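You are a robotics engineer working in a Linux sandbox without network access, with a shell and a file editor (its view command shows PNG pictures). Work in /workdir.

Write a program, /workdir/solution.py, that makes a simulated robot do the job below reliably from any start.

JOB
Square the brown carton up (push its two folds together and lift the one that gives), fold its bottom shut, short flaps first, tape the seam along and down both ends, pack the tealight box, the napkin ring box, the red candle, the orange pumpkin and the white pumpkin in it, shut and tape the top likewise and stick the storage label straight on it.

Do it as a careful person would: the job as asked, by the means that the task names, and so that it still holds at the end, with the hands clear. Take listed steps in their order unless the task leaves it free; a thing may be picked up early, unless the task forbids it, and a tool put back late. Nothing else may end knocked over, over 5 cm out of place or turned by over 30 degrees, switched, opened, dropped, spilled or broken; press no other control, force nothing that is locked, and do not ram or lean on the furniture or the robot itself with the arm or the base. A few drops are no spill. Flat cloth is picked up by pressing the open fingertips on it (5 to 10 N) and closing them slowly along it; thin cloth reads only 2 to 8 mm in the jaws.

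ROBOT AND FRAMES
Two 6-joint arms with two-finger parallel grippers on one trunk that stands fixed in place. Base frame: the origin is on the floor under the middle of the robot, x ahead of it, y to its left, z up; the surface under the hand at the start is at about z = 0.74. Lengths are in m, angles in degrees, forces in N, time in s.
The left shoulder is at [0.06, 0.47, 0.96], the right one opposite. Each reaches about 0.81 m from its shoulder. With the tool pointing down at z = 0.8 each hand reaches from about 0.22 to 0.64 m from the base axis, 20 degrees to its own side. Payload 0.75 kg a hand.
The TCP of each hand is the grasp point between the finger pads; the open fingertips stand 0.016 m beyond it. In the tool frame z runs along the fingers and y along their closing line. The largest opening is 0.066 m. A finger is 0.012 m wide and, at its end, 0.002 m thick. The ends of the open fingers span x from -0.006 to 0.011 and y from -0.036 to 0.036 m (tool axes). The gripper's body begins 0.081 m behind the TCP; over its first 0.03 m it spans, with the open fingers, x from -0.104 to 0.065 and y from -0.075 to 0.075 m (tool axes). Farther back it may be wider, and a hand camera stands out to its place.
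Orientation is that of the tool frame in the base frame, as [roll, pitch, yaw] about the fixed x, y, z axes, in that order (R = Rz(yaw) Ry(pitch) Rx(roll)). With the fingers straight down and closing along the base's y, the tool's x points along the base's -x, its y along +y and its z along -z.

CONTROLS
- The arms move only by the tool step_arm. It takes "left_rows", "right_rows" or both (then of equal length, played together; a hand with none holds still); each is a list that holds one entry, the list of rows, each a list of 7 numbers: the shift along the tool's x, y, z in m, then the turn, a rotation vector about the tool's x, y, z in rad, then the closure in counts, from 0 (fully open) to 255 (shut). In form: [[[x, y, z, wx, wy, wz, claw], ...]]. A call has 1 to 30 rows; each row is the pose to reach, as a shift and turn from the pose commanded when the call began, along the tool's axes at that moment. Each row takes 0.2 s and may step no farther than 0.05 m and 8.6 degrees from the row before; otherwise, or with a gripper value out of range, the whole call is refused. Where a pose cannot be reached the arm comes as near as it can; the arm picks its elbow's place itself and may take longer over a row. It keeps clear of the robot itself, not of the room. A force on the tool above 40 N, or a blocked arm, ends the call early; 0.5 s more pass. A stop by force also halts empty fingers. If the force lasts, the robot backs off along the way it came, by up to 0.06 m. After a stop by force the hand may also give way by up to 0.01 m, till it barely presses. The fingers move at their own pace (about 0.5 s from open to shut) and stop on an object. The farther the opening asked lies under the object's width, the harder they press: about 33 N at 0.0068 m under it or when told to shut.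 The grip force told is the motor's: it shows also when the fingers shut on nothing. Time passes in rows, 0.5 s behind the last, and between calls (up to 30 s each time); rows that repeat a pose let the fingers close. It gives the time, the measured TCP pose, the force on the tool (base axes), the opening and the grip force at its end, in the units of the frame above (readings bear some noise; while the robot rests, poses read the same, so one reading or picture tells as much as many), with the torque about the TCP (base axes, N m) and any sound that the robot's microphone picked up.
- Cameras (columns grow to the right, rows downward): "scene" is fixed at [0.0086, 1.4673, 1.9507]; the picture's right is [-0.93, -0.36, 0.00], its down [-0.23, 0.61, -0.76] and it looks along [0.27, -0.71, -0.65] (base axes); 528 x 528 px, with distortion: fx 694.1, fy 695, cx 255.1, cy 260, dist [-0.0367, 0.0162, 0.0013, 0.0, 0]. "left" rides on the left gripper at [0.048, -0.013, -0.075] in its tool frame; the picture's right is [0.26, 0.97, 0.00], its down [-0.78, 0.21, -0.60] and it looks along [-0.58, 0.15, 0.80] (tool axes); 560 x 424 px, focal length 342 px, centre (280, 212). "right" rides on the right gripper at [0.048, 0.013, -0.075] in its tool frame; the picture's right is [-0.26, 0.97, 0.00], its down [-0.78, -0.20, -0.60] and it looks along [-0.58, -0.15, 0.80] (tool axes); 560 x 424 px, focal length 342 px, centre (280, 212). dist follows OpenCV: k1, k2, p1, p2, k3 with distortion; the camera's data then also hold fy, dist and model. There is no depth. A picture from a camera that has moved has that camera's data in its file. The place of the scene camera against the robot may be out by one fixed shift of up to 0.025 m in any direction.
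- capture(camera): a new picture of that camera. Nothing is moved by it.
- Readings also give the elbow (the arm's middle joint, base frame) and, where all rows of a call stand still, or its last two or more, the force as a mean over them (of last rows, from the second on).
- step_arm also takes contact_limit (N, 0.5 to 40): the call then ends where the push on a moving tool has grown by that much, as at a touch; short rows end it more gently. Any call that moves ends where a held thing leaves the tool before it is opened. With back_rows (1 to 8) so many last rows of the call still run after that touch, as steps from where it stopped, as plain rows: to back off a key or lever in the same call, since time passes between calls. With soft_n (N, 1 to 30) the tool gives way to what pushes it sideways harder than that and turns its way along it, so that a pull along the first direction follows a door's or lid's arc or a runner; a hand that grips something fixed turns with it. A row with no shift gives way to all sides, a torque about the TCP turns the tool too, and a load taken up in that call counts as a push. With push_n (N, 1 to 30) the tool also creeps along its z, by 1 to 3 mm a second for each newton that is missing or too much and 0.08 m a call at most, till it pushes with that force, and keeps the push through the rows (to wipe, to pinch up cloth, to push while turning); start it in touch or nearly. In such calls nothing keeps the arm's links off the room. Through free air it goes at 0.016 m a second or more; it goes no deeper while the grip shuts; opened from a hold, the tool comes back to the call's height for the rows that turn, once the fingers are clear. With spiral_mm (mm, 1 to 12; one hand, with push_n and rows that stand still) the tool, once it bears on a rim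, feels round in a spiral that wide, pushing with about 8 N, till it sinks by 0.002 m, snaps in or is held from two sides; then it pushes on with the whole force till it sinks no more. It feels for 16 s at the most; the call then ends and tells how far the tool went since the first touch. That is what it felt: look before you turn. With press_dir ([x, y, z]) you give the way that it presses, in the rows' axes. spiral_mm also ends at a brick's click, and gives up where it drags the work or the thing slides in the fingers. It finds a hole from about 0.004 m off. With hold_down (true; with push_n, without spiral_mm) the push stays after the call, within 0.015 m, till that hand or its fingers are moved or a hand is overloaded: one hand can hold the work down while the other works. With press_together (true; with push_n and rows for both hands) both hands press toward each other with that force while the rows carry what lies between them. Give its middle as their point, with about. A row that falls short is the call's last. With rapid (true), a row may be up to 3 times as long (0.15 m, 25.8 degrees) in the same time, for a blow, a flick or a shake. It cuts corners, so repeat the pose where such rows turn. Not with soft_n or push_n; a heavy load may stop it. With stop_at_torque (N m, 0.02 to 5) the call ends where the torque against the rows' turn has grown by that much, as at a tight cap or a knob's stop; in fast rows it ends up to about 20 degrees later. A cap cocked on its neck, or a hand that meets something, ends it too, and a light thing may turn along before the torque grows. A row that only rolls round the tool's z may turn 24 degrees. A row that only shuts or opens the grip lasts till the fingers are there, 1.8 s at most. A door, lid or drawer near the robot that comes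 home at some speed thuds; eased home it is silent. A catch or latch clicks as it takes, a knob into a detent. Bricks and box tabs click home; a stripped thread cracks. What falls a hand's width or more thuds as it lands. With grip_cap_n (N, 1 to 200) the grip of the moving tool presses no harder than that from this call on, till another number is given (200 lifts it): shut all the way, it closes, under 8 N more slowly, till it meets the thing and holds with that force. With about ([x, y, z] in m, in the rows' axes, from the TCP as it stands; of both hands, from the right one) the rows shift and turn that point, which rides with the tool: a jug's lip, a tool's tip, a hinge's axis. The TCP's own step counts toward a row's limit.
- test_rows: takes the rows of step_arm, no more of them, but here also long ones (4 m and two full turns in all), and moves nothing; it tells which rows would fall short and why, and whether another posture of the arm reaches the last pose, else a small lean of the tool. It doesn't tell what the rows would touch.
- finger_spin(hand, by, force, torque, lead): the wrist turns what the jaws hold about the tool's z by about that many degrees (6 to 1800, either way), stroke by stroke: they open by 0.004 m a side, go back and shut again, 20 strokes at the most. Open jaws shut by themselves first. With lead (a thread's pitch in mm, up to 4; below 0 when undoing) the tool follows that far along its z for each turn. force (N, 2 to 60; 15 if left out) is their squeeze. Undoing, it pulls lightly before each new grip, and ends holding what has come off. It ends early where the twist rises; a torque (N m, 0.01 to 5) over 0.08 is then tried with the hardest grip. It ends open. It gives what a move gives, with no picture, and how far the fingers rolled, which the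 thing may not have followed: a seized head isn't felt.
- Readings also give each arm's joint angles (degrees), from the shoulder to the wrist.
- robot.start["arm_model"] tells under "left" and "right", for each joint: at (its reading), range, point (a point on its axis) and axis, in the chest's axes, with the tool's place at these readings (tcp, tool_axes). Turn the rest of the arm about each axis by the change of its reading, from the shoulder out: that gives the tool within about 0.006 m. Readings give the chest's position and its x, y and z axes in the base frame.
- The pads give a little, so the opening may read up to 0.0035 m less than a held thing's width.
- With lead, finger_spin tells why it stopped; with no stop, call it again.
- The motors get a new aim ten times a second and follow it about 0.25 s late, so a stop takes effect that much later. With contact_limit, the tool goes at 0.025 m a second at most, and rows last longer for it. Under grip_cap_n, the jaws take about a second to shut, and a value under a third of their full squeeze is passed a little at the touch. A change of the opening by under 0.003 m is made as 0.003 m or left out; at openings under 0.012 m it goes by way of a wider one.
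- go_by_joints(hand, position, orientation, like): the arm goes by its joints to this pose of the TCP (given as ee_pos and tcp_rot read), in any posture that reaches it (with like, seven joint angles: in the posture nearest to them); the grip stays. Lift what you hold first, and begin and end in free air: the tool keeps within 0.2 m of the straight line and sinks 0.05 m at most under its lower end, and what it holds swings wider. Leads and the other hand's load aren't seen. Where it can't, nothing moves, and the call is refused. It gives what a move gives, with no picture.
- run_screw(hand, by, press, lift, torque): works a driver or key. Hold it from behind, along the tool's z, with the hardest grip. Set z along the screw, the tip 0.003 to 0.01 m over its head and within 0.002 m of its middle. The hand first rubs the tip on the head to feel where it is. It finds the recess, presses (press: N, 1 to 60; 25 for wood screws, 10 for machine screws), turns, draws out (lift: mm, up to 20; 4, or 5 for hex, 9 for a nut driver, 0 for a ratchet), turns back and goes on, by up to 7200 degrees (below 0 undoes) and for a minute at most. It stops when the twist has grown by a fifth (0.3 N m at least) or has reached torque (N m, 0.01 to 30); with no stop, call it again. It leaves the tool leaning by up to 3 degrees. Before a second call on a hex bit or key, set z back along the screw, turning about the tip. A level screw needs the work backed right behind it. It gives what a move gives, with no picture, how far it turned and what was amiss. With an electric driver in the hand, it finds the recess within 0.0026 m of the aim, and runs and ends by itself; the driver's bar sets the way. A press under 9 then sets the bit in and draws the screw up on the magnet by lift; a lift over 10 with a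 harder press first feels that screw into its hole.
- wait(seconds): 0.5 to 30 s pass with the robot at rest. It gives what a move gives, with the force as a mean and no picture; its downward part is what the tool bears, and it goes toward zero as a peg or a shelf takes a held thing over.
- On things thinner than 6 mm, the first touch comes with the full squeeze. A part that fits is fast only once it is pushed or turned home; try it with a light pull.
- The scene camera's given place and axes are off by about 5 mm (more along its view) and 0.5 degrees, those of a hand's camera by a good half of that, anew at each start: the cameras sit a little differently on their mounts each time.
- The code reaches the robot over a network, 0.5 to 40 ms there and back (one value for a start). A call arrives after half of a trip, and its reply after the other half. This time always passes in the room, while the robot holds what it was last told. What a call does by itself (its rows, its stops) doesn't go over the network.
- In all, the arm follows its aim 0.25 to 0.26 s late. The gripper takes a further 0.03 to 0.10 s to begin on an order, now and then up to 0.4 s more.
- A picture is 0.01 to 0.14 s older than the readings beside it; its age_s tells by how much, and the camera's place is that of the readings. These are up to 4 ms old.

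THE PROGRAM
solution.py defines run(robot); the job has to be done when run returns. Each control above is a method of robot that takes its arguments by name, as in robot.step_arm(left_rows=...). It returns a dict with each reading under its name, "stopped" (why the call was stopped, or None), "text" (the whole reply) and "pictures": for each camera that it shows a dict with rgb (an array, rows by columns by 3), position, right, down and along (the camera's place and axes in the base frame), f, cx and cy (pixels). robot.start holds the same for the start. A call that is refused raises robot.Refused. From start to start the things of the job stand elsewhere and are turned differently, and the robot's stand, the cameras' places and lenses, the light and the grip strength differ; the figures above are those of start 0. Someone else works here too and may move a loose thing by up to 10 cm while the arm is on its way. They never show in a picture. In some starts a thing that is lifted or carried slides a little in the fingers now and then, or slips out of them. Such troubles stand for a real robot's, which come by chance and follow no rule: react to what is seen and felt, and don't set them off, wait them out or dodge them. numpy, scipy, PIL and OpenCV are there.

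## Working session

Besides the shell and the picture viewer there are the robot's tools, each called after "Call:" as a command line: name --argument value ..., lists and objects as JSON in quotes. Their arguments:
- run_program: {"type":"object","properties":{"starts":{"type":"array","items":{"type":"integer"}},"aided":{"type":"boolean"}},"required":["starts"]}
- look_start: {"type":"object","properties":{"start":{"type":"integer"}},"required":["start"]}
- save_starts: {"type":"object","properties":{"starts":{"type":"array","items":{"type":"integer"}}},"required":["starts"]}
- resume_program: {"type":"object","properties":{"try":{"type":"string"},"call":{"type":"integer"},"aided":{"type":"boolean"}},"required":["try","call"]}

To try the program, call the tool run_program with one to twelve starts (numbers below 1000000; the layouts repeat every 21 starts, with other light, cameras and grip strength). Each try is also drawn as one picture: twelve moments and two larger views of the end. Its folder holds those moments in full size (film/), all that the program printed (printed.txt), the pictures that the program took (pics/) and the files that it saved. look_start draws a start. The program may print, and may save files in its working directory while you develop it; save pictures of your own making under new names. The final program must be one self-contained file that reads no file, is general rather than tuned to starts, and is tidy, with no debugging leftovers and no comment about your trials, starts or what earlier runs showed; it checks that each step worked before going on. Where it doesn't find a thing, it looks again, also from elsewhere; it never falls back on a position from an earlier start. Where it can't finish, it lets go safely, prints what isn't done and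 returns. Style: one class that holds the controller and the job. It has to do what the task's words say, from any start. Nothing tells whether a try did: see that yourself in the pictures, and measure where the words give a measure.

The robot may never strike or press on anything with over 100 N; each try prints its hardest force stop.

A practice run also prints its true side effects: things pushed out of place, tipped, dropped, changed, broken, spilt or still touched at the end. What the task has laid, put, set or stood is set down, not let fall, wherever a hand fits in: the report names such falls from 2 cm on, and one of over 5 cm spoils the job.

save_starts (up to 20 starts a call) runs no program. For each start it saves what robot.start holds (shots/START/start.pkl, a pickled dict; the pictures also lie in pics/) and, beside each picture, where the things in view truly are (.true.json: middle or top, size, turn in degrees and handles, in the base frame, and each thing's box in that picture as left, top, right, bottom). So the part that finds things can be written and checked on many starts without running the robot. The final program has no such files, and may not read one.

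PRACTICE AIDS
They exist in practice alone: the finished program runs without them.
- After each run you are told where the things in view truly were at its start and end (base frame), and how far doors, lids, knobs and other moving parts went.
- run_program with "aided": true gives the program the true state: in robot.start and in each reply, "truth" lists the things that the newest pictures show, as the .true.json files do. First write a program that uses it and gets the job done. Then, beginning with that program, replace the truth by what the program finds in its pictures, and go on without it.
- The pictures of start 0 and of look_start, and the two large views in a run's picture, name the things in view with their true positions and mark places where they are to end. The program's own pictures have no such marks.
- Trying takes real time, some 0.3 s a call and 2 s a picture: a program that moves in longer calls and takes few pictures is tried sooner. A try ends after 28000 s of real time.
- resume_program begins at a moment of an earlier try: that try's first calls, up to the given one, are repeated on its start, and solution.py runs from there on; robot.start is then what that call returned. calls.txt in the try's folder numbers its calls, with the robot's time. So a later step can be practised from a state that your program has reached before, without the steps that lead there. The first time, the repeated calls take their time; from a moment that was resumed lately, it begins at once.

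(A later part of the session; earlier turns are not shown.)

Call:
run_program --starts '[0,1,2,3,4,5,6,8,16,18]' --aided true

```text
start 0: the program ran to its end; ended at 1482 s after 902 calls; force stops 0; side effects: none; picture: runs/098_start0/film.png
truly, at the start (base frame, m): brown carton middle [0.428, 0.234, 0.742], turned -93.0 degrees; tealight box middle [0.667, 0.209, 0.758], turned 122.0 degrees; brown carton inside top [0.378, 0.236, 0.828], turned -93.0 degrees; napkin ring box middle [0.525, 0.462, 0.76], turned 131.0 degrees; red candle middle [0.642, 0.418, 0.761], turned 70.0 degrees; orange pumpkin middle [0.35, 0.408, 0.762], turned -89.0 degrees; white pumpkin middle [0.342, 0.518, 0.762], turned -148.0 degrees; storage label middle [0.709, -0.255, 0.815], turned -104.0 degrees; brown carton back bottom flap middle [0.321, 0.069, 0.752], turned to 0.0 degrees (shut 90.0, open 0.0); brown carton back wall middle [0.42, 0.064, 0.752], turned to 178.0 degrees (shut 90.0, open 0.0); brown carton front bottom flap middle [0.329, 0.239, 0.742], turned to 0.0 degrees (shut 90.0, open 0.0); brown carton back top flap middle [0.519, 0.06, 0.752], turned to 0.0 degrees (shut 90.0, open 0.0); brown carton left bottom flap middle [0.335, 0.273, 0.749], turned to 0.0 degrees (shut 90.0, open 0.0); brown carton left wall middle [0.429, 0.269, 0.749], turned to 2.0 degrees (shut 90.0, open 0.0); brown carton front top flap middle [0.526, 0.229, 0.742], turned to 0.0 degrees (shut 90.0, open 0.0); brown carton left top flap middle [0.524, 0.265, 0.749], turned to 0.0 degrees (shut 90.0, open 0.0)
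truly, at the end (base frame, m): brown carton middle [0.445, 0.028, 0.797], turned -51.0 degrees; storage label middle [0.411, -0.001, 0.855], turned 38.0 degrees; red tape gun middle [0.483, -0.244, 0.769], turned 10.0 degrees; brown carton right top flap middle [0.427, -0.088, 0.849], turned to 90.0 degrees (shut 90.0, open 0.0); brown carton right wall middle [0.454, -0.122, 0.797], turned to 89.8 degrees (shut 90.0, open 0.0); brown carton back top flap middle [0.344, -0.054, 0.853], turned to 90.1 degrees (shut 90.0, open 0.0); brown carton back wall middle [0.31, -0.081, 0.797], turned to 90.2 degrees (shut 90.0, open 0.0); brown carton left top flap middle [0.329, 0.035, 0.849], turned to 90.0 degrees (shut 90.0, open 0.0); brown carton left wall middle [0.302, 0.068, 0.797], turned to 89.8 degrees (shut 90.0, open 0.0)
truly, parts that move: brown carton back bottom flap turns from 90 (shut) to 0 (open) degrees: 0 at the start, 0 to 90.3 on the way, 90.2 at the end; brown carton back wall turns from 90 (shut) to 0 (open) degrees: 178 at the start, 45 to 178 on the way, 90.2 at the end; brown carton front bottom flap turns from 90 (shut) to 0 (open) degrees: 0 at the start, 0 to 90.3 on the way, 90.2 at the end; brown carton back top flap turns from 90 (shut) to 0 (open) degrees: 0 at the start, -2.5 to 90.3 on the way, 90.1 at the end; brown carton left bottom flap turns from 90 (shut) to 0 (open) degrees: 0 at the start, 0 to 129.6 on the way, 89.8 at the end; brown carton left wall turns from 90 (shut) to 0 (open) degrees: 2 at the start, 2 to 135 on the way, 89.8 at the end; brown carton front top flap turns from 90 (shut) to 0 (open) degrees: 0 at the start, -0.1 to 90.3 on the way, 90.3 at the end; brown carton left top flap turns from 90 (shut) to 0 (open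) degrees: 0 at the start, 0 to 130.1 on the way, 90 at the end
The carton is packed, taped and labelled.

start 1: the program ran to its end; ended at 1282 s after 781 calls; force stops 0; side effects: none; picture: runs/098_start1/film.png
truly, at the start (base frame, m): brown carton middle [0.45, 0.085, 0.742], turned -90.0 degrees; tealight box middle [0.555, 0.48, 0.758], turned -160.0 degrees; brown carton inside top [0.4, 0.085, 0.828], turned -90.0 degrees; napkin ring box middle [0.46, 0.36, 0.76], turned 80.0 degrees; red candle middle [0.641, 0.157, 0.761], turned 159.0 degrees; orange pumpkin middle [0.371, 0.466, 0.762], turned -78.0 degrees; white pumpkin middle [0.514, 0.253, 0.762], turned 175.0 degrees; storage label middle [0.675, -0.34, 0.815], turned -90.0 degrees; brown carton back bottom flap middle [0.351, -0.085, 0.752], turned to 0.0 degrees (shut 90.0, open 0.0); brown carton front bottom flap middle [0.351, 0.085, 0.742], turned to 0.0 degrees (shut 90.0, open 0.0); brown carton back wall middle [0.45, -0.085, 0.752], turned to 178.0 degrees (shut 90.0, open 0.0); brown carton left bottom flap middle [0.355, 0.12, 0.749], turned to 0.0 degrees (shut 90.0, open 0.0); brown carton left wall middle [0.45, 0.12, 0.749], turned to 2.0 degrees (shut 90.0, open 0.0); brown carton back top flap middle [0.549, -0.085, 0.752], turned to 0.0 degrees (shut 90.0, open 0.0); brown carton front top flap middle [0.549, 0.085, 0.742], turned to 0.0 degrees (shut 90.0, open 0.0); brown carton left top flap middle [0.545, 0.12, 0.749], turned to 0.0 degrees (shut 90.0, open 0.0)
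truly, at the end (base frame, m): brown carton middle [0.449, 0.021, 0.797], turned -52.0 degrees; storage label middle [0.414, -0.005, 0.855], turned 38.0 degrees; red tape gun middle [0.422, -0.357, 0.769], turned 11.0 degrees; brown carton right top flap middle [0.43, -0.095, 0.849], turned to 90.0 degrees (shut 90.0, open 0.0); brown carton right wall middle [0.457, -0.129, 0.797], turned to 89.3 degrees (shut 90.0, open 0.0); brown carton back top flap middle [0.348, -0.061, 0.853], turned to 90.2 degrees (shut 90.0, open 0.0); brown carton back wall middle [0.314, -0.088, 0.797], turned to 90.7 degrees (shut 90.0, open 0.0); brown carton left top flap middle [0.333, 0.029, 0.849], turned to 90.0 degrees (shut 90.0, open 0.0)
truly, parts that move: brown carton back bottom flap turns from 90 (shut) to 0 (open) degrees: 0 at the start, -0.3 to 90.3 on the way, 90 at the end; brown carton front bottom flap turns from 90 (shut) to 0 (open) degrees: 0 at the start, 0 to 90.3 on the way, 90 at the end; brown carton back wall turns from 90 (shut) to 0 (open) degrees: 178 at the start, 46.4 to 178 on the way, 90.7 at the end; brown carton left bottom flap turns from 90 (shut) to 0 (open) degrees: 0 at the start, 0 to 133.6 on the way, 89.7 at the end; brown carton left wall turns from 90 (shut) to 0 (open) degrees: 2 at the start, 2 to 133.6 on the way, 89.3 at the end; brown carton back top flap turns from 90 (shut) to 0 (open) degrees: 0 at the start, -2.5 to 90.3 on the way, 90.2 at the end; brown carton front top flap turns from 90 (shut) to 0 (open) degrees: 0 at the start, 0 to 90.3 on the way, 90.3 at the end; brown carton left top flap turns from 90 (shut) to 0 (open) degrees: 0 at the start, 0 to 129.6 on the way, 90 at the end
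The carton is packed, taped and labelled.

start 2: the program ran to its end; ended at 795 s after 479 calls; force stops 0; side effects: none; picture: runs/098_start2/film.png
truly, at the start (base frame, m): brown carton middle [0.5, -0.015, 0.742], turned -90.0 degrees; tealight box middle [0.458, 0.287, 0.758], turned 24.0 degrees; brown carton inside top [0.45, -0.015, 0.828], turned -90.0 degrees; napkin ring box middle [0.707, 0.177, 0.76], turned -99.0 degrees; red candle middle [0.455, 0.159, 0.761], turned -153.0 degrees; orange pumpkin middle [0.454, 0.38, 0.762], turned 103.0 degrees; white pumpkin middle [0.367, 0.191, 0.762], turned 41.0 degrees; storage label middle [0.725, -0.44, 0.815], turned -90.0 degrees; brown carton front bottom flap middle [0.401, -0.015, 0.742], turned to 0.0 degrees (shut 90.0, open 0.0); brown carton left bottom flap middle [0.405, 0.02, 0.749], turned to 0.0 degrees (shut 90.0, open 0.0); brown carton back bottom flap middle [0.401, -0.185, 0.752], turned to 0.0 degrees (shut 90.0, open 0.0); brown carton left wall middle [0.5, 0.02, 0.749], turned to 2.0 degrees (shut 90.0, open 0.0); brown carton back wall middle [0.5, -0.185, 0.752], turned to 178.0 degrees (shut 90.0, open 0.0); brown carton left top flap middle [0.595, 0.02, 0.749], turned to 0.0 degrees (shut 90.0, open 0.0); brown carton front top flap middle [0.599, -0.015, 0.742], turned to 0.0 degrees (shut 90.0, open 0.0); brown carton back top flap middle [0.599, -0.185, 0.752], turned to 0.0 degrees (shut 90.0, open 0.0)
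truly, at the end (base frame, m): brown carton middle [0.463, 0.022, 0.797], turned -54.0 degrees; napkin ring box middle [0.707, 0.177, 0.76], turned -99.0 degrees; red candle middle [0.462, 0.165, 0.761], turned -153.0 degrees; orange pumpkin middle [0.454, 0.38, 0.762], turned 103.0 degrees; white pumpkin middle [0.367, 0.191, 0.762], turned 41.0 degrees; storage label middle [0.725, -0.44, 0.815], turned -90.0 degrees; red tape gun middle [0.481, -0.462, 0.769], turned 13.0 degrees; brown carton right top flap middle [0.466, -0.128, 0.892], turned to -0.0 degrees (shut 90.0, open 0.0); brown carton back top flap middle [0.324, -0.083, 0.896], turned to -0.2 degrees (shut 90.0, open 0.0); brown carton left top flap middle [0.321, 0.068, 0.892], turned to -0.0 degrees (shut 90.0, open 0.0); brown carton right wall middle [0.466, -0.129, 0.797], turned to 89.4 degrees (shut 90.0, open 0.0); brown carton back wall middle [0.324, -0.082, 0.797], turned to 90.6 degrees (shut 90.0, open 0.0); brown carton left wall middle [0.321, 0.068, 0.797], turned to 89.4 degrees (shut 90.0, open 0.0)
truly, parts that move: brown carton front bottom flap turns from 90 (shut) to 0 (open) degrees: 0 at the start, 0 to 90.3 on the way, 90.2 at the end; brown carton left bottom flap turns from 90 (shut) to 0 (open) degrees: 0 at the start, 0 to 127.5 on the way, 89.9 at the end; brown carton back bottom flap turns from 90 (shut) to 0 (open) degrees: 0 at the start, -0.4 to 90.3 on the way, 90.2 at the end; brown carton left wall turns from 90 (shut) to 0 (open) degrees: 2 at the start, 2 to 135 on the way, 89.4 at the end; brown carton back wall turns from 90 (shut) to 0 (open) degrees: 178 at the start, 45 to 178 on the way, 90.6 at the end; brown carton left top flap turns from 90 (shut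) to 0 (open) degrees: 0 at the start, 0 to 0 on the way, -0 at the end; brown carton front top flap turns from 90 (shut) to 0 (open) degrees: 0 at the start, -0.1 to 1.6 on the way, 1.1 at the end; brown carton back top flap turns from 90 (shut) to 0 (open) degrees: 0 at the start, -2.5 to 1 on the way, -0.2 at the end
Not done: pack the napkin ring box; pack the red candle; pack the orange pumpkin; pack the white pumpkin; fold the top's short flaps; fold the top's long flaps; tape the top and put the gun back; lay the label on; press the label on; bring the hands clear.

start 3: the program ran to its end; ended at 1335 s after 805 calls; force stops 0; side effects: none; picture: runs/098_start3/film.png
truly, at the start (base frame, m): brown carton middle [0.466, -0.001, 0.742], turned -89.0 degrees; tealight box middle [0.663, 0.127, 0.758], turned 75.0 degrees; brown carton inside top [0.417, -0.002, 0.828], turned -89.0 degrees; napkin ring box middle [0.313, 0.28, 0.76], turned -95.0 degrees; red candle middle [0.636, 0.271, 0.761], turned -51.0 degrees; orange pumpkin middle [0.439, 0.178, 0.762], turned 4.0 degrees; white pumpkin middle [0.523, 0.253, 0.762], turned 107.0 degrees; storage label middle [0.777, -0.422, 0.815], turned -63.0 degrees; brown carton back bottom flap middle [0.371, -0.173, 0.752], turned to 0.0 degrees (shut 90.0, open 0.0); brown carton right bottom flap middle [0.376, -0.208, 0.745], turned to -0.0 degrees (shut 90.0, open 0.0); brown carton front bottom flap middle [0.367, -0.003, 0.742], turned to 0.0 degrees (shut 90.0, open 0.0); brown carton back wall middle [0.47, -0.171, 0.752], turned to 178.0 degrees (shut 90.0, open 0.0); brown carton left bottom flap middle [0.37, 0.032, 0.749], turned to 0.0 degrees (shut 90.0, open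 0.0); brown carton right wall middle [0.47, -0.207, 0.745], turned to 2.0 degrees (shut 90.0, open 0.0); brown carton left wall middle [0.465, 0.034, 0.749], turned to 2.0 degrees (shut 90.0, open 0.0); brown carton left top flap middle [0.56, 0.036, 0.749], turned to 0.0 degrees (shut 90.0, open 0.0)
truly, at the end (base frame, m): brown carton middle [0.447, 0.017, 0.797], turned -52.0 degrees; storage label middle [0.414, -0.012, 0.855], turned 38.0 degrees; red tape gun middle [0.436, -0.4, 0.769], turned 2.0 degrees; brown carton right top flap middle [0.427, -0.101, 0.849], turned to 90.0 degrees (shut 90.0, open 0.0); brown carton right wall middle [0.454, -0.134, 0.797], turned to 88.7 degrees (shut 90.0, open 0.0); brown carton back top flap middle [0.346, -0.067, 0.853], turned to 90.1 degrees (shut 90.0, open 0.0); brown carton back wall middle [0.312, -0.093, 0.797], turned to 91.3 degrees (shut 90.0, open 0.0)
truly, parts that move: brown carton back bottom flap turns from 90 (shut) to 0 (open) degrees: 0 at the start, -0.1 to 90.3 on the way, 90 at the end; brown carton right bottom flap turns from 90 (shut) to 0 (open) degrees: -0 at the start, -0 to 126.1 on the way, 89.7 at the end; brown carton front bottom flap turns from 90 (shut) to 0 (open) degrees: 0 at the start, 0 to 90.3 on the way, 90 at the end; brown carton back wall turns from 90 (shut) to 0 (open) degrees: 178 at the start, 45 to 178 on the way, 91.3 at the end; brown carton left bottom flap turns from 90 (shut) to 0 (open) degrees: 0 at the start, 0 to 135.6 on the way, 89.7 at the end; brown carton right wall turns from 90 (shut) to 0 (open) degrees: 2 at the start, 2 to 135 on the way, 88.7 at the end; brown carton left wall turns from 90 (shut) to 0 (open) degrees: 2 at the start,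 2 to 135 on the way, 88.7 at the end; brown carton left top flap turns from 90 (shut) to 0 (open) degrees: 0 at the start, 0 to 129.8 on the way, 90 at the end
The carton is packed, taped and labelled.

start 4: the program ran to its end; ended at 1819 s after 1117 calls; force stops 1, the hardest at 40 N; side effects: decor label is still touched; picture: runs/098_start4/film.png
truly, at the start (base frame, m): brown carton middle [0.326, 0.064, 0.742], turned -86.0 degrees; tealight box middle [0.476, 0.435, 0.758], turned 132.0 degrees; brown carton inside top [0.277, 0.06, 0.828], turned -86.0 degrees; napkin ring box middle [0.307, 0.352, 0.76], turned 16.0 degrees; red candle middle [0.655, 0.123, 0.761], turned 97.0 degrees; orange pumpkin middle [0.438, 0.31, 0.762], turned 76.0 degrees; white pumpkin middle [0.571, 0.2, 0.762], turned 41.0 degrees; storage label middle [0.646, -0.39, 0.815], turned -91.0 degrees; brown carton back wall middle [0.34, -0.105, 0.752], turned to 178.0 degrees (shut 90.0, open 0.0); brown carton back top flap middle [0.438, -0.097, 0.752], turned to 0.0 degrees (shut 90.0, open 0.0); brown carton back bottom flap middle [0.241, -0.113, 0.752], turned to 0.0 degrees (shut 90.0, open 0.0); brown carton left wall middle [0.324, 0.099, 0.749], turned to 2.0 degrees (shut 90.0, open 0.0); brown carton front top flap middle [0.425, 0.072, 0.742], turned to 0.0 degrees (shut 90.0, open 0.0); brown carton front bottom flap middle [0.228, 0.057, 0.742], turned to 0.0 degrees (shut 90.0, open 0.0); brown carton left top flap middle [0.418, 0.107, 0.749], turned to 0.0 degrees (shut 90.0, open 0.0); brown carton left bottom flap middle [0.229, 0.092, 0.749], turned to 0.0 degrees (shut 90.0, open 0.0)
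truly, at the end (base frame, m): brown carton middle [0.431, 0.016, 0.797], turned -53.0 degrees; storage label middle [0.334, -0.462, 1.008], turned -43.0 degrees; red tape gun middle [0.402, -0.346, 0.769], turned 12.0 degrees; brown carton back top flap middle [0.327, -0.064, 0.853], turned to 90.2 degrees (shut 90.0, open 0.0); brown carton back wall middle [0.293, -0.09, 0.797], turned to 90.4 degrees (shut 90.0, open 0.0); label feeder middle [0.672, -0.39, 0.777], turned -91.0 degrees; brown carton left top flap middle [0.314, 0.025, 0.849], turned to 90.0 degrees (shut 90.0, open 0.0)
truly, parts that move: brown carton back wall turns from 90 (shut) to 0 (open) degrees: 178 at the start, 45 to 178 on the way, 90.4 at the end; brown carton back top flap turns from 90 (shut) to 0 (open) degrees: 0 at the start, -2.5 to 90.3 on the way, 90.2 at the end; brown carton back bottom flap turns from 90 (shut) to 0 (open) degrees: 0 at the start, 0 to 90.3 on the way, 90 at the end; brown carton left wall turns from 90 (shut) to 0 (open) degrees: 2 at the start, 2 to 135 on the way, 89.6 at the end; brown carton front top flap turns from 90 (shut) to 0 (open) degrees: 0 at the start, 0 to 90.3 on the way, 90.3 at the end; brown carton front bottom flap turns from 90 (shut) to 0 (open) degrees: 0 at the start, 0 to 90.3 on the way, 90 at the end; brown carton left top flap turns from 90 (shut) to 0 (open) degrees: 0 at the start, -0.1 to 128.5 on the way, 90 at the end; brown carton left bottom flap turns from 90 (shut) to 0 (open) degrees: 0 at the start, 0 to 130 on the way, 89.7 at the end
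Not done: lay the label on; press the label on; bring the hands clear.

start 5: the program ran to its end; ended at 1023 s after 592 calls; force stops 1, the hardest at 51 N; side effects: decor pumpkin was dropped, not set down; picture: runs/098_start5/film.png
truly, at the start (base frame, m): brown carton middle [0.45, -0.015, 0.742], turned -90.0 degrees; tealight box middle [0.5, 0.196, 0.758], turned 86.0 degrees; brown carton inside top [0.4, -0.015, 0.828], turned -90.0 degrees; napkin ring box middle [0.525, 0.389, 0.76], turned -142.0 degrees; red candle middle [0.638, 0.074, 0.761], turned 150.0 degrees; orange pumpkin middle [0.412, 0.186, 0.762], turned -51.0 degrees; white pumpkin middle [0.377, 0.388, 0.762], turned 151.0 degrees; storage label middle [0.675, -0.44, 0.815], turned -90.0 degrees; brown carton back bottom flap middle [0.351, -0.185, 0.752], turned to 0.0 degrees (shut 90.0, open 0.0); brown carton front bottom flap middle [0.351, -0.015, 0.742], turned to 0.0 degrees (shut 90.0, open 0.0); brown carton right bottom flap middle [0.355, -0.22, 0.745], turned to -0.0 degrees (shut 90.0, open 0.0); brown carton left bottom flap middle [0.355, 0.02, 0.749], turned to 0.0 degrees (shut 90.0, open 0.0); brown carton back wall middle [0.45, -0.185, 0.752], turned to 178.0 degrees (shut 90.0, open 0.0); brown carton left wall middle [0.45, 0.02, 0.749], turned to 2.0 degrees (shut 90.0, open 0.0); brown carton right wall middle [0.45, -0.22, 0.745], turned to 2.0 degrees (shut 90.0, open 0.0); brown carton back top flap middle [0.549, -0.185, 0.752], turned to 0.0 degrees (shut 90.0, open 0.0)
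truly, at the end (base frame, m): brown carton middle [0.452, 0.203, 0.797], turned -40.0 degrees; tealight box middle [0.314, 0.144, 0.765], turned -37.0 degrees; brown carton inside top [0.396, 0.137, 0.748], turned -40.0 degrees; napkin ring box middle [0.392, 0.093, 0.766], turned 133.0 degrees; red candle middle [0.417, 0.188, 0.766], turned 162.0 degrees; orange pumpkin middle [0.745, -0.099, 0.766], turned -1.0 degrees; storage label middle [0.675, -0.44, 0.815], turned -90.0 degrees; brown carton left top flap middle [0.305, 0.214, 0.892], turned to 0.8 degrees (shut 90.0, open 0.0); brown carton front top flap middle [0.452, 0.203, 0.896], turned to 0.0 degrees (shut 90.0, open 0.0); red tape gun middle [0.427, -0.459, 0.769], turned 11.0 degrees; brown carton back top flap middle [0.343, 0.068, 0.896], turned to 0.1 degrees (shut 90.0, open 0.0); brown carton left bottom flap middle [0.339, 0.187, 0.746], turned to 89.9 degrees (shut 90.0, open 0.0); brown carton front bottom flap middle [0.424, 0.17, 0.742], turned to 90.1 degrees (shut 90.0, open 0.0); brown carton right top flap middle [0.491, 0.057, 0.892], turned to -0.0 degrees (shut 90.0, open 0.0); brown carton back wall middle [0.343, 0.068, 0.797], turned to 91.7 degrees (shut 90.0, open 0.0)
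truly, parts that move: brown carton back bottom flap turns from 90 (shut) to 0 (open) degrees: 0 at the start, 0 to 90.3 on the way, 90.1 at the end; brown carton front bottom flap turns from 90 (shut) to 0 (open) degrees: 0 at the start, 0 to 90.3 on the way, 90.1 at the end; brown carton right bottom flap turns from 90 (shut) to 0 (open) degrees: -0 at the start, -0 to 129.4 on the way, 89.9 at the end; brown carton left bottom flap turns from 90 (shut) to 0 (open) degrees: 0 at the start, 0 to 129.4 on the way, 89.9 at the end; brown carton back wall turns from 90 (shut) to 0 (open) degrees: 178 at the start, 45 to 178 on the way, 91.7 at the end; brown carton left wall turns from 90 (shut) to 0 (open) degrees: 2 at the start, 2 to 135 on the way, 88.3 at the end; brown carton right wall turns from 90 (shut) to 0 (open) degrees: 2 at the start, 2 to 135 on the way, 88.3 at the end; brown carton back top flap turns from 90 (shut) to 0 (open) degrees: 0 at the start, -2.5 to 2 on the way, 0.1 at the end
Not done: pack the orange pumpkin; pack the white pumpkin; fold the top's short flaps; fold the top's long flaps; tape the top and put the gun back; lay the label on; press the label on; bring the hands clear.

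start 6: the program ran to its end; ended at 1760 s after 1044 calls; force stops 1, the hardest at 40 N; side effects: none; picture: runs/098_start6/film.png
truly, at the start (base frame, m): brown carton middle [0.419, 0.028, 0.742], turned -88.0 degrees; tealight box middle [0.494, 0.504, 0.758], turned -179.0 degrees; brown carton inside top [0.369, 0.026, 0.828], turned -88.0 degrees; napkin ring box middle [0.692, 0.147, 0.76], turned -78.0 degrees; red candle middle [0.472, 0.336, 0.761], turned -9.0 degrees; orange pumpkin middle [0.325, 0.465, 0.762], turned -76.0 degrees; white pumpkin middle [0.338, 0.261, 0.762], turned 51.0 degrees; storage label middle [0.675, -0.34, 0.815], turned -90.0 degrees; brown carton front bottom flap middle [0.32, 0.024, 0.742], turned to 0.0 degrees (shut 90.0, open 0.0); brown carton left bottom flap middle [0.322, 0.059, 0.749], turned to 0.0 degrees (shut 90.0, open 0.0); brown carton back bottom flap middle [0.326, -0.146, 0.752], turned to 0.0 degrees (shut 90.0, open 0.0); brown carton left wall middle [0.417, 0.063, 0.749], turned to 2.0 degrees (shut 90.0, open 0.0); brown carton right bottom flap middle [0.332, -0.18, 0.745], turned to -0.0 degrees (shut 90.0, open 0.0); brown carton back wall middle [0.425, -0.142, 0.752], turned to 178.0 degrees (shut 90.0, open 0.0); brown carton right wall middle [0.426, -0.177, 0.745], turned to 2.0 degrees (shut 90.0, open 0.0); brown carton left top flap middle [0.512, 0.067, 0.749], turned to 0.0 degrees (shut 90.0, open 0.0)
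truly, at the end (base frame, m): brown carton middle [0.447, 0.021, 0.797], turned -52.0 degrees; storage label middle [0.414, -0.008, 0.855], turned 38.0 degrees; red tape gun middle [0.425, -0.355, 0.769], turned 9.0 degrees; brown carton right top flap middle [0.428, -0.098, 0.849], turned to 90.0 degrees (shut 90.0, open 0.0); brown carton right wall middle [0.456, -0.132, 0.797], turned to 87.7 degrees (shut 90.0, open 0.0); brown carton back top flap middle [0.348, -0.065, 0.853], turned to 90.2 degrees (shut 90.0, open 0.0); brown carton back wall middle [0.314, -0.091, 0.797], turned to 92.3 degrees (shut 90.0, open 0.0)
truly, parts that move: brown carton front bottom flap turns from 90 (shut) to 0 (open) degrees: 0 at the start, -0.1 to 90.3 on the way, 90 at the end; brown carton left bottom flap turns from 90 (shut) to 0 (open) degrees: 0 at the start, 0 to 125.7 on the way, 89.7 at the end; brown carton back bottom flap turns from 90 (shut) to 0 (open) degrees: 0 at the start, -0.6 to 90.3 on the way, 90 at the end; brown carton left wall turns from 90 (shut) to 0 (open) degrees: 2 at the start, 2 to 133.5 on the way, 87.7 at the end; brown carton right bottom flap turns from 90 (shut) to 0 (open) degrees: -0 at the start, -0 to 128 on the way, 89.7 at the end; brown carton back wall turns from 90 (shut) to 0 (open) degrees: 178 at the start, 46.5 to 178 on the way, 92.3 at the end; brown carton right wall turns from 90 (shut) to 0 (open) degrees: 2 at the start, 2 to 133.5 on the way, 87.7 at the end; brown carton left top flap turns from 90 (shut) to 0 (open) degrees: 0 at the start, 0 to 130.9 on the way, 90 at the end
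The carton is packed, taped and labelled.

start 8: the program ran to its end; ended at 526 s after 277 calls; force stops 0; side effects: none; picture: runs/098_start8/film.png
truly, at the start (base frame, m): brown carton middle [0.499, -0.054, 0.742], turned -92.0 degrees; tealight box middle [0.321, 0.159, 0.758], turned -178.0 degrees; brown carton inside top [0.449, -0.052, 0.828], turned -92.0 degrees; napkin ring box middle [0.411, 0.26, 0.76], turned -88.0 degrees; red candle middle [0.46, 0.365, 0.761], turned -110.0 degrees; orange pumpkin middle [0.515, 0.259, 0.762], turned 2.0 degrees; white pumpkin middle [0.437, 0.158, 0.762], turned -142.0 degrees; storage label middle [0.682, -0.48, 0.815], turned -76.0 degrees; brown carton front bottom flap middle [0.4, -0.05, 0.742], turned to 0.0 degrees (shut 90.0, open 0.0); brown carton left bottom flap middle [0.405, -0.015, 0.749], turned to 0.0 degrees (shut 90.0, open 0.0); brown carton back bottom flap middle [0.394, -0.22, 0.752], turned to 0.0 degrees (shut 90.0, open 0.0); brown carton right bottom flap middle [0.397, -0.255, 0.745], turned to -0.0 degrees (shut 90.0, open 0.0); brown carton left wall middle [0.5, -0.019, 0.749], turned to 2.0 degrees (shut 90.0, open 0.0); brown carton back wall middle [0.493, -0.224, 0.752], turned to 178.0 degrees (shut 90.0, open 0.0); brown carton left top flap middle [0.595, -0.022, 0.749], turned to 0.0 degrees (shut 90.0, open 0.0); brown carton front top flap middle [0.597, -0.057, 0.742], turned to 0.0 degrees (shut 90.0, open 0.0)
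truly, at the end (base frame, m): brown carton middle [0.293, -0.115, 0.881], turned -55.0 degrees; tealight box middle [0.321, 0.159, 0.758], turned -178.0 degrees; napkin ring box middle [0.411, 0.26, 0.76], turned -88.0 degrees; red candle middle [0.46, 0.365, 0.761], turned -110.0 degrees; orange pumpkin middle [0.515, 0.259, 0.762], turned 2.0 degrees; white pumpkin middle [0.437, 0.158, 0.762], turned -142.0 degrees; storage label middle [0.682, -0.48, 0.815], turned -76.0 degrees; brown carton right bottom flap middle [0.409, -0.129, 0.935], turned to 87.7 degrees (shut 90.0, open 0.0); brown carton right wall middle [0.434, -0.165, 0.881], turned to 90.1 degrees (shut 90.0, open 0.0); brown carton front bottom flap middle [0.321, -0.095, 0.963], turned to 53.0 degrees (shut 90.0, open 0.0); red tape gun middle [0.267, -0.581, 0.769], turned -73.0 degrees; brown carton right top flap middle [0.434, -0.165, 0.787], turned to 0.0 degrees (shut 90.0, open 0.0); brown carton back bottom flap middle [0.408, -0.034, 0.964], turned to 51.7 degrees (shut 90.0, open 0.0); brown carton front top flap middle [0.294, -0.114, 0.783], turned to 1.8 degrees (shut 90.0, open 0.0); brown carton left wall middle [0.295, 0.035, 0.881], turned to 90.1 degrees (shut 90.0, open 0.0); brown carton left bottom flap middle [0.319, 0.0, 0.935], turned to 87.6 degrees (shut 90.0, open 0.0)
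truly, parts that move: brown carton front bottom flap turns from 90 (shut) to 0 (open) degrees: 0 at the start, 0 to 90.3 on the way, 53 at the end; brown carton left bottom flap turns from 90 (shut) to 0 (open) degrees: 0 at the start, 0 to 132.5 on the way, 87.6 at the end; brown carton back bottom flap turns from 90 (shut) to 0 (open) degrees: 0 at the start, -0.7 to 90.3 on the way, 51.7 at the end; brown carton right bottom flap turns from 90 (shut) to 0 (open) degrees: -0 at the start, -0 to 125.1 on the way, 87.7 at the end; brown carton left wall turns from 90 (shut) to 0 (open) degrees: 2 at the start, 2 to 134.9 on the way, 90.1 at the end; brown carton back wall turns from 90 (shut) to 0 (open) degrees: 178 at the start, 45.1 to 178 on the way, 89.9 at the end; brown carton left top flap turns from 90 (shut) to 0 (open) degrees: 0 at the start, 0 to 0 on the way, -0 at the end; brown carton front top flap turns from 90 (shut) to 0 (open) degrees: 0 at the start, 0 to 2.2 on the way, 1.8 at the end
Not done: tape the bottom and put the gun back; lay it down; set it upright; pack the tealight box; pack the napkin ring box; pack the red candle; pack the orange pumpkin; pack the white pumpkin; fold the top's short flaps; fold the top's long flaps; tape the top and put the gun back; lay the label on; press the label on; bring the hands clear.

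start 16: the program ran to its end; ended at 759 s after 447 calls; force stops 0; side effects: none; picture: runs/098_start16/film.png
truly, at the start (base frame, m): tealight box middle [0.561, -0.016, 0.758], turned -138.0 degrees; brown carton inside top [0.285, 0.22, 0.828], turned -90.0 degrees; napkin ring box middle [0.564, 0.511, 0.76], turned 162.0 degrees; red candle middle [0.63, 0.305, 0.761], turned 127.0 degrees; orange pumpkin middle [0.373, 0.469, 0.762], turned -108.0 degrees; white pumpkin middle [0.544, 0.411, 0.762], turned 179.0 degrees; storage label middle [0.665, -0.176, 0.815], turned -82.0 degrees; brown carton left wall middle [0.334, 0.255, 0.749], turned to 2.0 degrees (shut 90.0, open 0.0); brown carton left top flap middle [0.429, 0.255, 0.749], turned to 0.0 degrees (shut 90.0, open 0.0); brown carton left bottom flap middle [0.239, 0.255, 0.749], turned to 0.0 degrees (shut 90.0, open 0.0); brown carton back wall middle [0.335, 0.05, 0.752], turned to 178.0 degrees (shut 90.0, open 0.0); brown carton back bottom flap middle [0.236, 0.05, 0.752], turned to 0.0 degrees (shut 90.0, open 0.0); brown carton right bottom flap middle [0.24, 0.014, 0.745], turned to -0.0 degrees (shut 90.0, open 0.0); brown carton front top flap middle [0.433, 0.22, 0.742], turned to 0.0 degrees (shut 90.0, open 0.0); brown carton front bottom flap middle [0.236, 0.219, 0.742], turned to 0.0 degrees (shut 90.0, open 0.0); brown carton back top flap middle [0.434, 0.051, 0.752], turned to 0.0 degrees (shut 90.0, open 0.0)
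truly, at the end (base frame, m): brown carton middle [0.269, -0.034, 0.881], turned -49.0 degrees; tealight box middle [0.552, 0.205, 0.758], turned 149.0 degrees; brown carton inside top [0.335, 0.022, 0.931], turned -49.0 degrees; napkin ring box middle [0.564, 0.511, 0.76], turned 162.0 degrees; red candle middle [0.63, 0.305, 0.761], turned 127.0 degrees; orange pumpkin middle [0.373, 0.469, 0.762], turned -108.0 degrees; white pumpkin middle [0.544, 0.411, 0.762], turned 179.0 degrees; storage label middle [0.665, -0.176, 0.815], turned -82.0 degrees; brown carton left wall middle [0.258, 0.112, 0.881], turned to 87.8 degrees (shut 90.0, open 0.0); brown carton left bottom flap middle [0.285, 0.078, 0.933], turned to 90.0 degrees (shut 90.0, open 0.0); brown carton left top flap middle [0.258, 0.112, 0.787], turned to -0.0 degrees (shut 90.0, open 0.0); brown carton front bottom flap middle [0.302, -0.006, 0.937], turned to 90.2 degrees (shut 90.0, open 0.0); brown carton back bottom flap middle [0.372, 0.046, 0.937], turned to 90.3 degrees (shut 90.0, open 0.0); brown carton back wall middle [0.405, 0.074, 0.881], turned to 92.2 degrees (shut 90.0, open 0.0); brown carton back top flap middle [0.404, 0.074, 0.783], turned to 1.1 degrees (shut 90.0, open 0.0); brown carton front top flap middle [0.269, -0.034, 0.783], turned to 0.1 degrees (shut 90.0, open 0.0)
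truly, parts that move: brown carton left wall turns from 90 (shut) to 0 (open) degrees: 2 at the start, 2 to 133.9 on the way, 87.8 at the end; brown carton left top flap turns from 90 (shut) to 0 (open) degrees: 0 at the start, 0 to 0 on the way, -0 at the end; brown carton left bottom flap turns from 90 (shut) to 0 (open) degrees: 0 at the start, 0 to 131.3 on the way, 90 at the end; brown carton back wall turns from 90 (shut) to 0 (open) degrees: 178 at the start, 46.1 to 178 on the way, 92.2 at the end; brown carton back bottom flap turns from 90 (shut) to 0 (open) degrees: 0 at the start, -0.2 to 90.3 on the way, 90.3 at the end; brown carton right bottom flap turns from 90 (shut) to 0 (open) degrees: -0 at the start, -0 to 123.8 on the way, 90 at the end; brown carton front top flap turns from 90 (shut) to 0 (open) degrees: 0 at the start, 0 to 1.4 on the way, 0.1 at the end; brown carton front bottom flap turns from 90 (shut) to 0 (open) degrees: 0 at the start, 0 to 90.3 on the way, 90.2 at the end
Not done: lay it down; set it upright; pack the tealight box; pack the napkin ring box; pack the red candle; pack the orange pumpkin; pack the white pumpkin; fold the top's short flaps; fold the top's long flaps; tape the top and put the gun back; lay the label on; press the label on; bring the hands clear.

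start 18: the program ran to its end; ended at 943 s after 559 calls; force stops 0; side effects: none; picture: runs/098_start18/film.png
truly, at the start (base frame, m): brown carton middle [0.398, -0.046, 0.742], turned -104.0 degrees; tealight box middle [0.357, 0.177, 0.758], turned 37.0 degrees; brown carton inside top [0.35, -0.035, 0.828], turned -104.0 degrees; napkin ring box middle [0.453, 0.341, 0.76], turned -84.0 degrees; red candle middle [0.476, 0.24, 0.761], turned -172.0 degrees; orange pumpkin middle [0.558, 0.248, 0.762], turned -95.0 degrees; white pumpkin middle [0.376, 0.355, 0.762], turned -83.0 degrees; storage label middle [0.667, -0.372, 0.815], turned -96.0 degrees; brown carton back wall middle [0.358, -0.212, 0.752], turned to 178.0 degrees (shut 90.0, open 0.0); brown carton back bottom flap middle [0.262, -0.188, 0.752], turned to 0.0 degrees (shut 90.0, open 0.0); brown carton front bottom flap middle [0.302, -0.023, 0.742], turned to 0.0 degrees (shut 90.0, open 0.0); brown carton left wall middle [0.407, -0.012, 0.749], turned to 2.0 degrees (shut 90.0, open 0.0); brown carton left bottom flap middle [0.314, 0.01, 0.749], turned to 0.0 degrees (shut 90.0, open 0.0); brown carton right wall middle [0.35, -0.246, 0.745], turned to 2.0 degrees (shut 90.0, open 0.0); brown carton right bottom flap middle [0.258, -0.223, 0.745], turned to -0.0 degrees (shut 90.0, open 0.0); brown carton back top flap middle [0.454, -0.235, 0.752], turned to 0.0 degrees (shut 90.0, open 0.0)
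truly, at the end (base frame, m): brown carton middle [0.301, -0.111, 0.881], turned -52.0 degrees; brown carton inside top [0.369, -0.057, 0.931], turned -52.0 degrees; napkin ring box middle [0.453, 0.341, 0.76], turned -84.0 degrees; white pumpkin middle [0.376, 0.355, 0.762], turned -83.0 degrees; storage label middle [0.667, -0.372, 0.815], turned -96.0 degrees; brown carton right bottom flap middle [0.419, -0.119, 0.933], turned to 90.0 degrees (shut 90.0, open 0.0); red tape gun middle [0.47, -0.488, 0.769], turned -37.0 degrees; brown carton right wall middle [0.445, -0.154, 0.881], turned to 89.5 degrees (shut 90.0, open 0.0); brown carton front bottom flap middle [0.335, -0.084, 0.937], turned to 90.3 degrees (shut 90.0, open 0.0); brown carton right top flap middle [0.445, -0.154, 0.787], turned to 0.0 degrees (shut 90.0, open 0.0); brown carton back bottom flap middle [0.404, -0.031, 0.937], turned to 90.3 degrees (shut 90.0, open 0.0); brown carton front top flap middle [0.301, -0.111, 0.783], turned to 0.2 degrees (shut 90.0, open 0.0)
truly, parts that move: brown carton back wall turns from 90 (shut) to 0 (open) degrees: 178 at the start, 45.2 to 178 on the way, 90.5 at the end; brown carton back bottom flap turns from 90 (shut) to 0 (open) degrees: 0 at the start, 0 to 90.3 on the way, 90.3 at the end; brown carton front bottom flap turns from 90 (shut) to 0 (open) degrees: 0 at the start, 0 to 90.3 on the way, 90.3 at the end; brown carton left wall turns from 90 (shut) to 0 (open) degrees: 2 at the start, 2 to 134.8 on the way, 89.5 at the end; brown carton left bottom flap turns from 90 (shut) to 0 (open) degrees: 0 at the start, 0 to 131 on the way, 90 at the end; brown carton right wall turns from 90 (shut) to 0 (open) degrees: 2 at the start, 2 to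 134.8 on the way, 89.5 at the end; brown carton right bottom flap turns from 90 (shut) to 0 (open) degrees: -0 at the start, -0 to 129.8 on the way, 90 at the end; brown carton back top flap turns from 90 (shut) to 0 (open) degrees: 0 at the start, 0 to 1.2 on the way, 1.1 at the end
Not done: tape the bottom and put the gun back; lay it down; set it upright; pack the tealight box; pack the napkin ring box; pack the red candle; pack the orange pumpkin; pack the white pumpkin; fold the top's short flaps; fold the top's long flaps; tape the top and put the gun back; lay the label on; press the label on; bring the hands clear.
```

```bash
cd /workdir; cat dev/sum.sh; for k in 0 1 2 3 4 5 6 8 16 18; do echo "== $k"; grep TROUBLE runs/098_start$k/log.txt | cut -c1-260; done
```

```text
#!/bin/bash
# sum.sh RUN : troubles and last step per start
for d in $(ls -dv /workdir/runs/$1_start*); do echo "== $(basename $d): $(grep -h STEP $d/log.txt | tail -1) $(tail -1 $d/printed.txt | cut -c1-40)"; grep -h TROUBLE $d/log.txt | sed 's/a move fell short: stopped in //; s/; the commanded pose is now the measured one//; s/ (the readings.*@/ @/; s/TROUBLE //' | cut -c1-${W:-190} | head -${N:-5}; done
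== 0
[81 107s] TROUBLE 1 square_up the carton's fold does not give @ square_up:1441 bend:1415
[135 183s] TROUBLE 2 square_up the right hand cannot reach [0.467 0.062 0.897] @ square_up:1450 lead:1418 move:606 track:590 posture:512
[481 765s] TROUBLE 3 pack_tealight the left hand has no reach for its take @ pack:2148 take_item:2077 come_to:1229 <lambda>:2077 begin:837 plan:102 plan:831
[870 1433s] TROUBLE 4 lay_label the right hand cannot reach [ 0.502 -0.107  0.935] @ lay_label:2254 move:606 track:590 posture:512
== 1
== 2
[427 712s] TROUBLE 1 pack_napkin the left hand has no reach for its shift @ pack:2147 shift_item:2107 take_item:2077 come_to:1229 <lambda>:2077 begin:837 plan:102 plan:831
[441 735s] TROUBLE 2 pack_napkin the left hand has no reach for its shift @ pack:2147 shift_item:2107 take_item:2077 come_to:1229 <lambda>:2077 begin:837 plan:102 plan:831
[455 758s] TROUBLE 3 pack_napkin the left hand has no reach for its shift @ pack:2147 shift_item:2107 take_item:2077 come_to:1229 <lambda>:2077 begin:837 plan:102 plan:831
[469 781s] TROUBLE 4 pack_napkin the left hand has no reach for its shift @ pack:2147 shift_item:2107 take_item:2077 come_to:1229 <lambda>:2077 begin:837 plan:102 plan:831
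== 3
== 4
[337 549s] TROUBLE 1 seal the tape does not cover the seam and both ends @ seal:2293 check_tape:1938
[879 1437s] TROUBLE 2 seal2 the tape does not cover the seam and both ends @ seal:2293 check_tape:1938
[1001 1640s] TROUBLE 3 seal2 a move fell short: stopped in row 2 (right hand): the force on the tool passed its limit at 40 N (the readings are from after the  @ seal:2292 return_gun:1762 release:1256 claw:638 play:557
[1062 1728s] TROUBLE 4 lay_label the carton is not where it was @ lay_label:2247 ready_to_dab:2224 check_carton:1313
[1077 1756s] TROUBLE 5 lay_label the right hand has no reach for its lay @ lay_label:2241 begin:837 plan:102 plan:831
[1090 1774s] TROUBLE 6 lay_label the right hand has no reach for its lay @ lay_label:2241 begin:837 plan:102 plan:831
[1103 1792s] TROUBLE 7 lay_label the right hand has no reach for its lay @ lay_label:2241 begin:837 plan:102 plan:831
== 5
[492 824s] TROUBLE 1 pack_orange a move fell short: stopped in row 9 (left hand): the held thing left the tool; the commanded pose is now the measured one @ pack:2152 begin:838 travel:786 swing:617 play:557
[536 891s] TROUBLE 2 pack_orange a move fell short: stopped in row 1 (left hand): the force on the tool passed its limit at 51 N (the readings are from after the s @ pack:2148 take_item:2077 come_to:1230 settle:631 play:557
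[560 923s] TROUBLE 3 pack_orange the carton is not as it should be @ pack:2140 look_inside:2126 see_carton:1302
[582 981s] TROUBLE 4 pack_orange the carton is not as it should be @ pack:2140 look_inside:2126 see_carton:1302
== 6
[742 1264s] TROUBLE 1 seal2 the tape does not cover the seam and both ends @ seal:2293 check_tape:1938
[869 1482s] TROUBLE 2 seal2 a move fell short: stopped in row 2 (right hand): the force on the tool passed its limit at 40 N (the readings are from after the  @ seal:2292 return_gun:1762 release:1256 claw:638 play:557
[921 1551s] TROUBLE 3 lay_label the fingers miss the label @ lay_label:2240 fetch_label:2190 grasp:1248
[951 1608s] TROUBLE 4 lay_label the fingers miss the label @ lay_label:2240 fetch_label:2190 grasp:1248
[977 1650s] TROUBLE 5 lay_label the fingers miss the label @ lay_label:2240 fetch_label:2190 grasp:1248
== 8
[212 347s] TROUBLE 1 seal a move fell short: stopped in row 26 (right hand): the held thing left the tool; the commanded pose is now the measured one @ seal:2290 tape_seam:1851 ready_gun:1836 fetch_gun:1746 move:606 play:557
[229 402s] TROUBLE 2 seal it found no way there; nothing moved @ seal:2288 tidy_gun:1776 bring_gun_home:1805 move:606 play:563 jump:535 g:15 call:68 _answer:54
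[246 456s] TROUBLE 3 seal it found no way there; nothing moved @ seal:2288 tidy_gun:1776 bring_gun_home:1805 move:606 play:563 jump:535 g:15 call:68 _answer:54
[263 511s] TROUBLE 4 seal it found no way there; nothing moved @ seal:2288 tidy_gun:1776 bring_gun_home:1805 move:606 play:563 jump:535 g:15 call:68 _answer:54
== 16
[42 70s] TROUBLE 1 clear_way the left hand has no reach for its shift @ clear_way:2118 shift_item:2107 take_item:2077 come_to:1229 <lambda>:2077 ways_to_shift:2099 plan:102 plan:831
[52 88s] TROUBLE 2 clear_way the left hand has no reach for its shift @ clear_way:2118 shift_item:2107 take_item:2077 come_to:1229 <lambda>:2077 ways_to_shift:2099 plan:102 plan:831
[62 104s] TROUBLE 3 clear_way the left hand has no reach for its shift @ clear_way:2118 shift_item:2107 take_item:2077 come_to:1229 <lambda>:2077 ways_to_shift:2099 plan:102 plan:831
[407 708s] TROUBLE 4 lay_down it found no way there; nothing moved @ lay_down:1557 arrange:1491 carry_carton:1528 begin:838 travel:786 swing:617 play:563 jump:535 g:15 call:68 _answer:54
[425 751s] TROUBLE 5 lay_down it found no way there; nothing moved @ lay_down:1557 arrange:1491 carry_carton:1528 begin:838 travel:786 swing:617 play:563 jump:535 g:15 call:68 _answer:54
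[427 752s] TROUBLE 6 lay_down it found no way there; nothing moved @ recover:2309 relax:579 jump:535 g:15 call:68 _answer:54
[429 753s] TROUBLE 7 lay_down it found no way there; nothing moved @ recover:2309 relax:579 jump:535 g:15 call:68 _answer:54
[431 754s] TROUBLE 8 let_go it found no way there; nothing moved @ let_go:2339 recover:2309 relax:579 jump:535 g:15 call:68 _answer:54
[433 755s] TROUBLE 9 let_go it found no way there; nothing moved @ recover:2309 relax:579 jump:535 g:15 call:68 _answer:54
[435 756s] TROUBLE 10 let_go it found no way there; nothing moved @ recover:2309 relax:579 jump:535 g:15 call:68 _answer:54
[437 758s] TROUBLE 11 let_go it found no way there; nothing moved @ recover:2309 relax:579 jump:535 g:15 call:68 _answer:54
== 18
[331 555s] TROUBLE 1 seal the tape does not cover the seam and both ends @ seal:2293 check_tape:1938
[362 612s] TROUBLE 2 seal a move fell short: stopped in row 16 (right hand): the held thing left the tool; the commanded pose is now the measured one @ seal:2290 tape_seam:1851 ready_gun:1836 fetch_gun:1746 move:606 play:557
[385 650s] TROUBLE 3 seal a move fell short: stopped in row 7 (right hand): the held thing left the tool; the commanded pose is now the measured one @ seal:2288 tidy_gun:1776 bring_gun_home:1809 move:606 play:557
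[547 922s] TROUBLE 4 seal a move fell short: stopped in row 9 (right hand): the held thing left the tool; the commanded pose is now the measured one @ seal:2292 return_gun:1759 move:606 play:557
```

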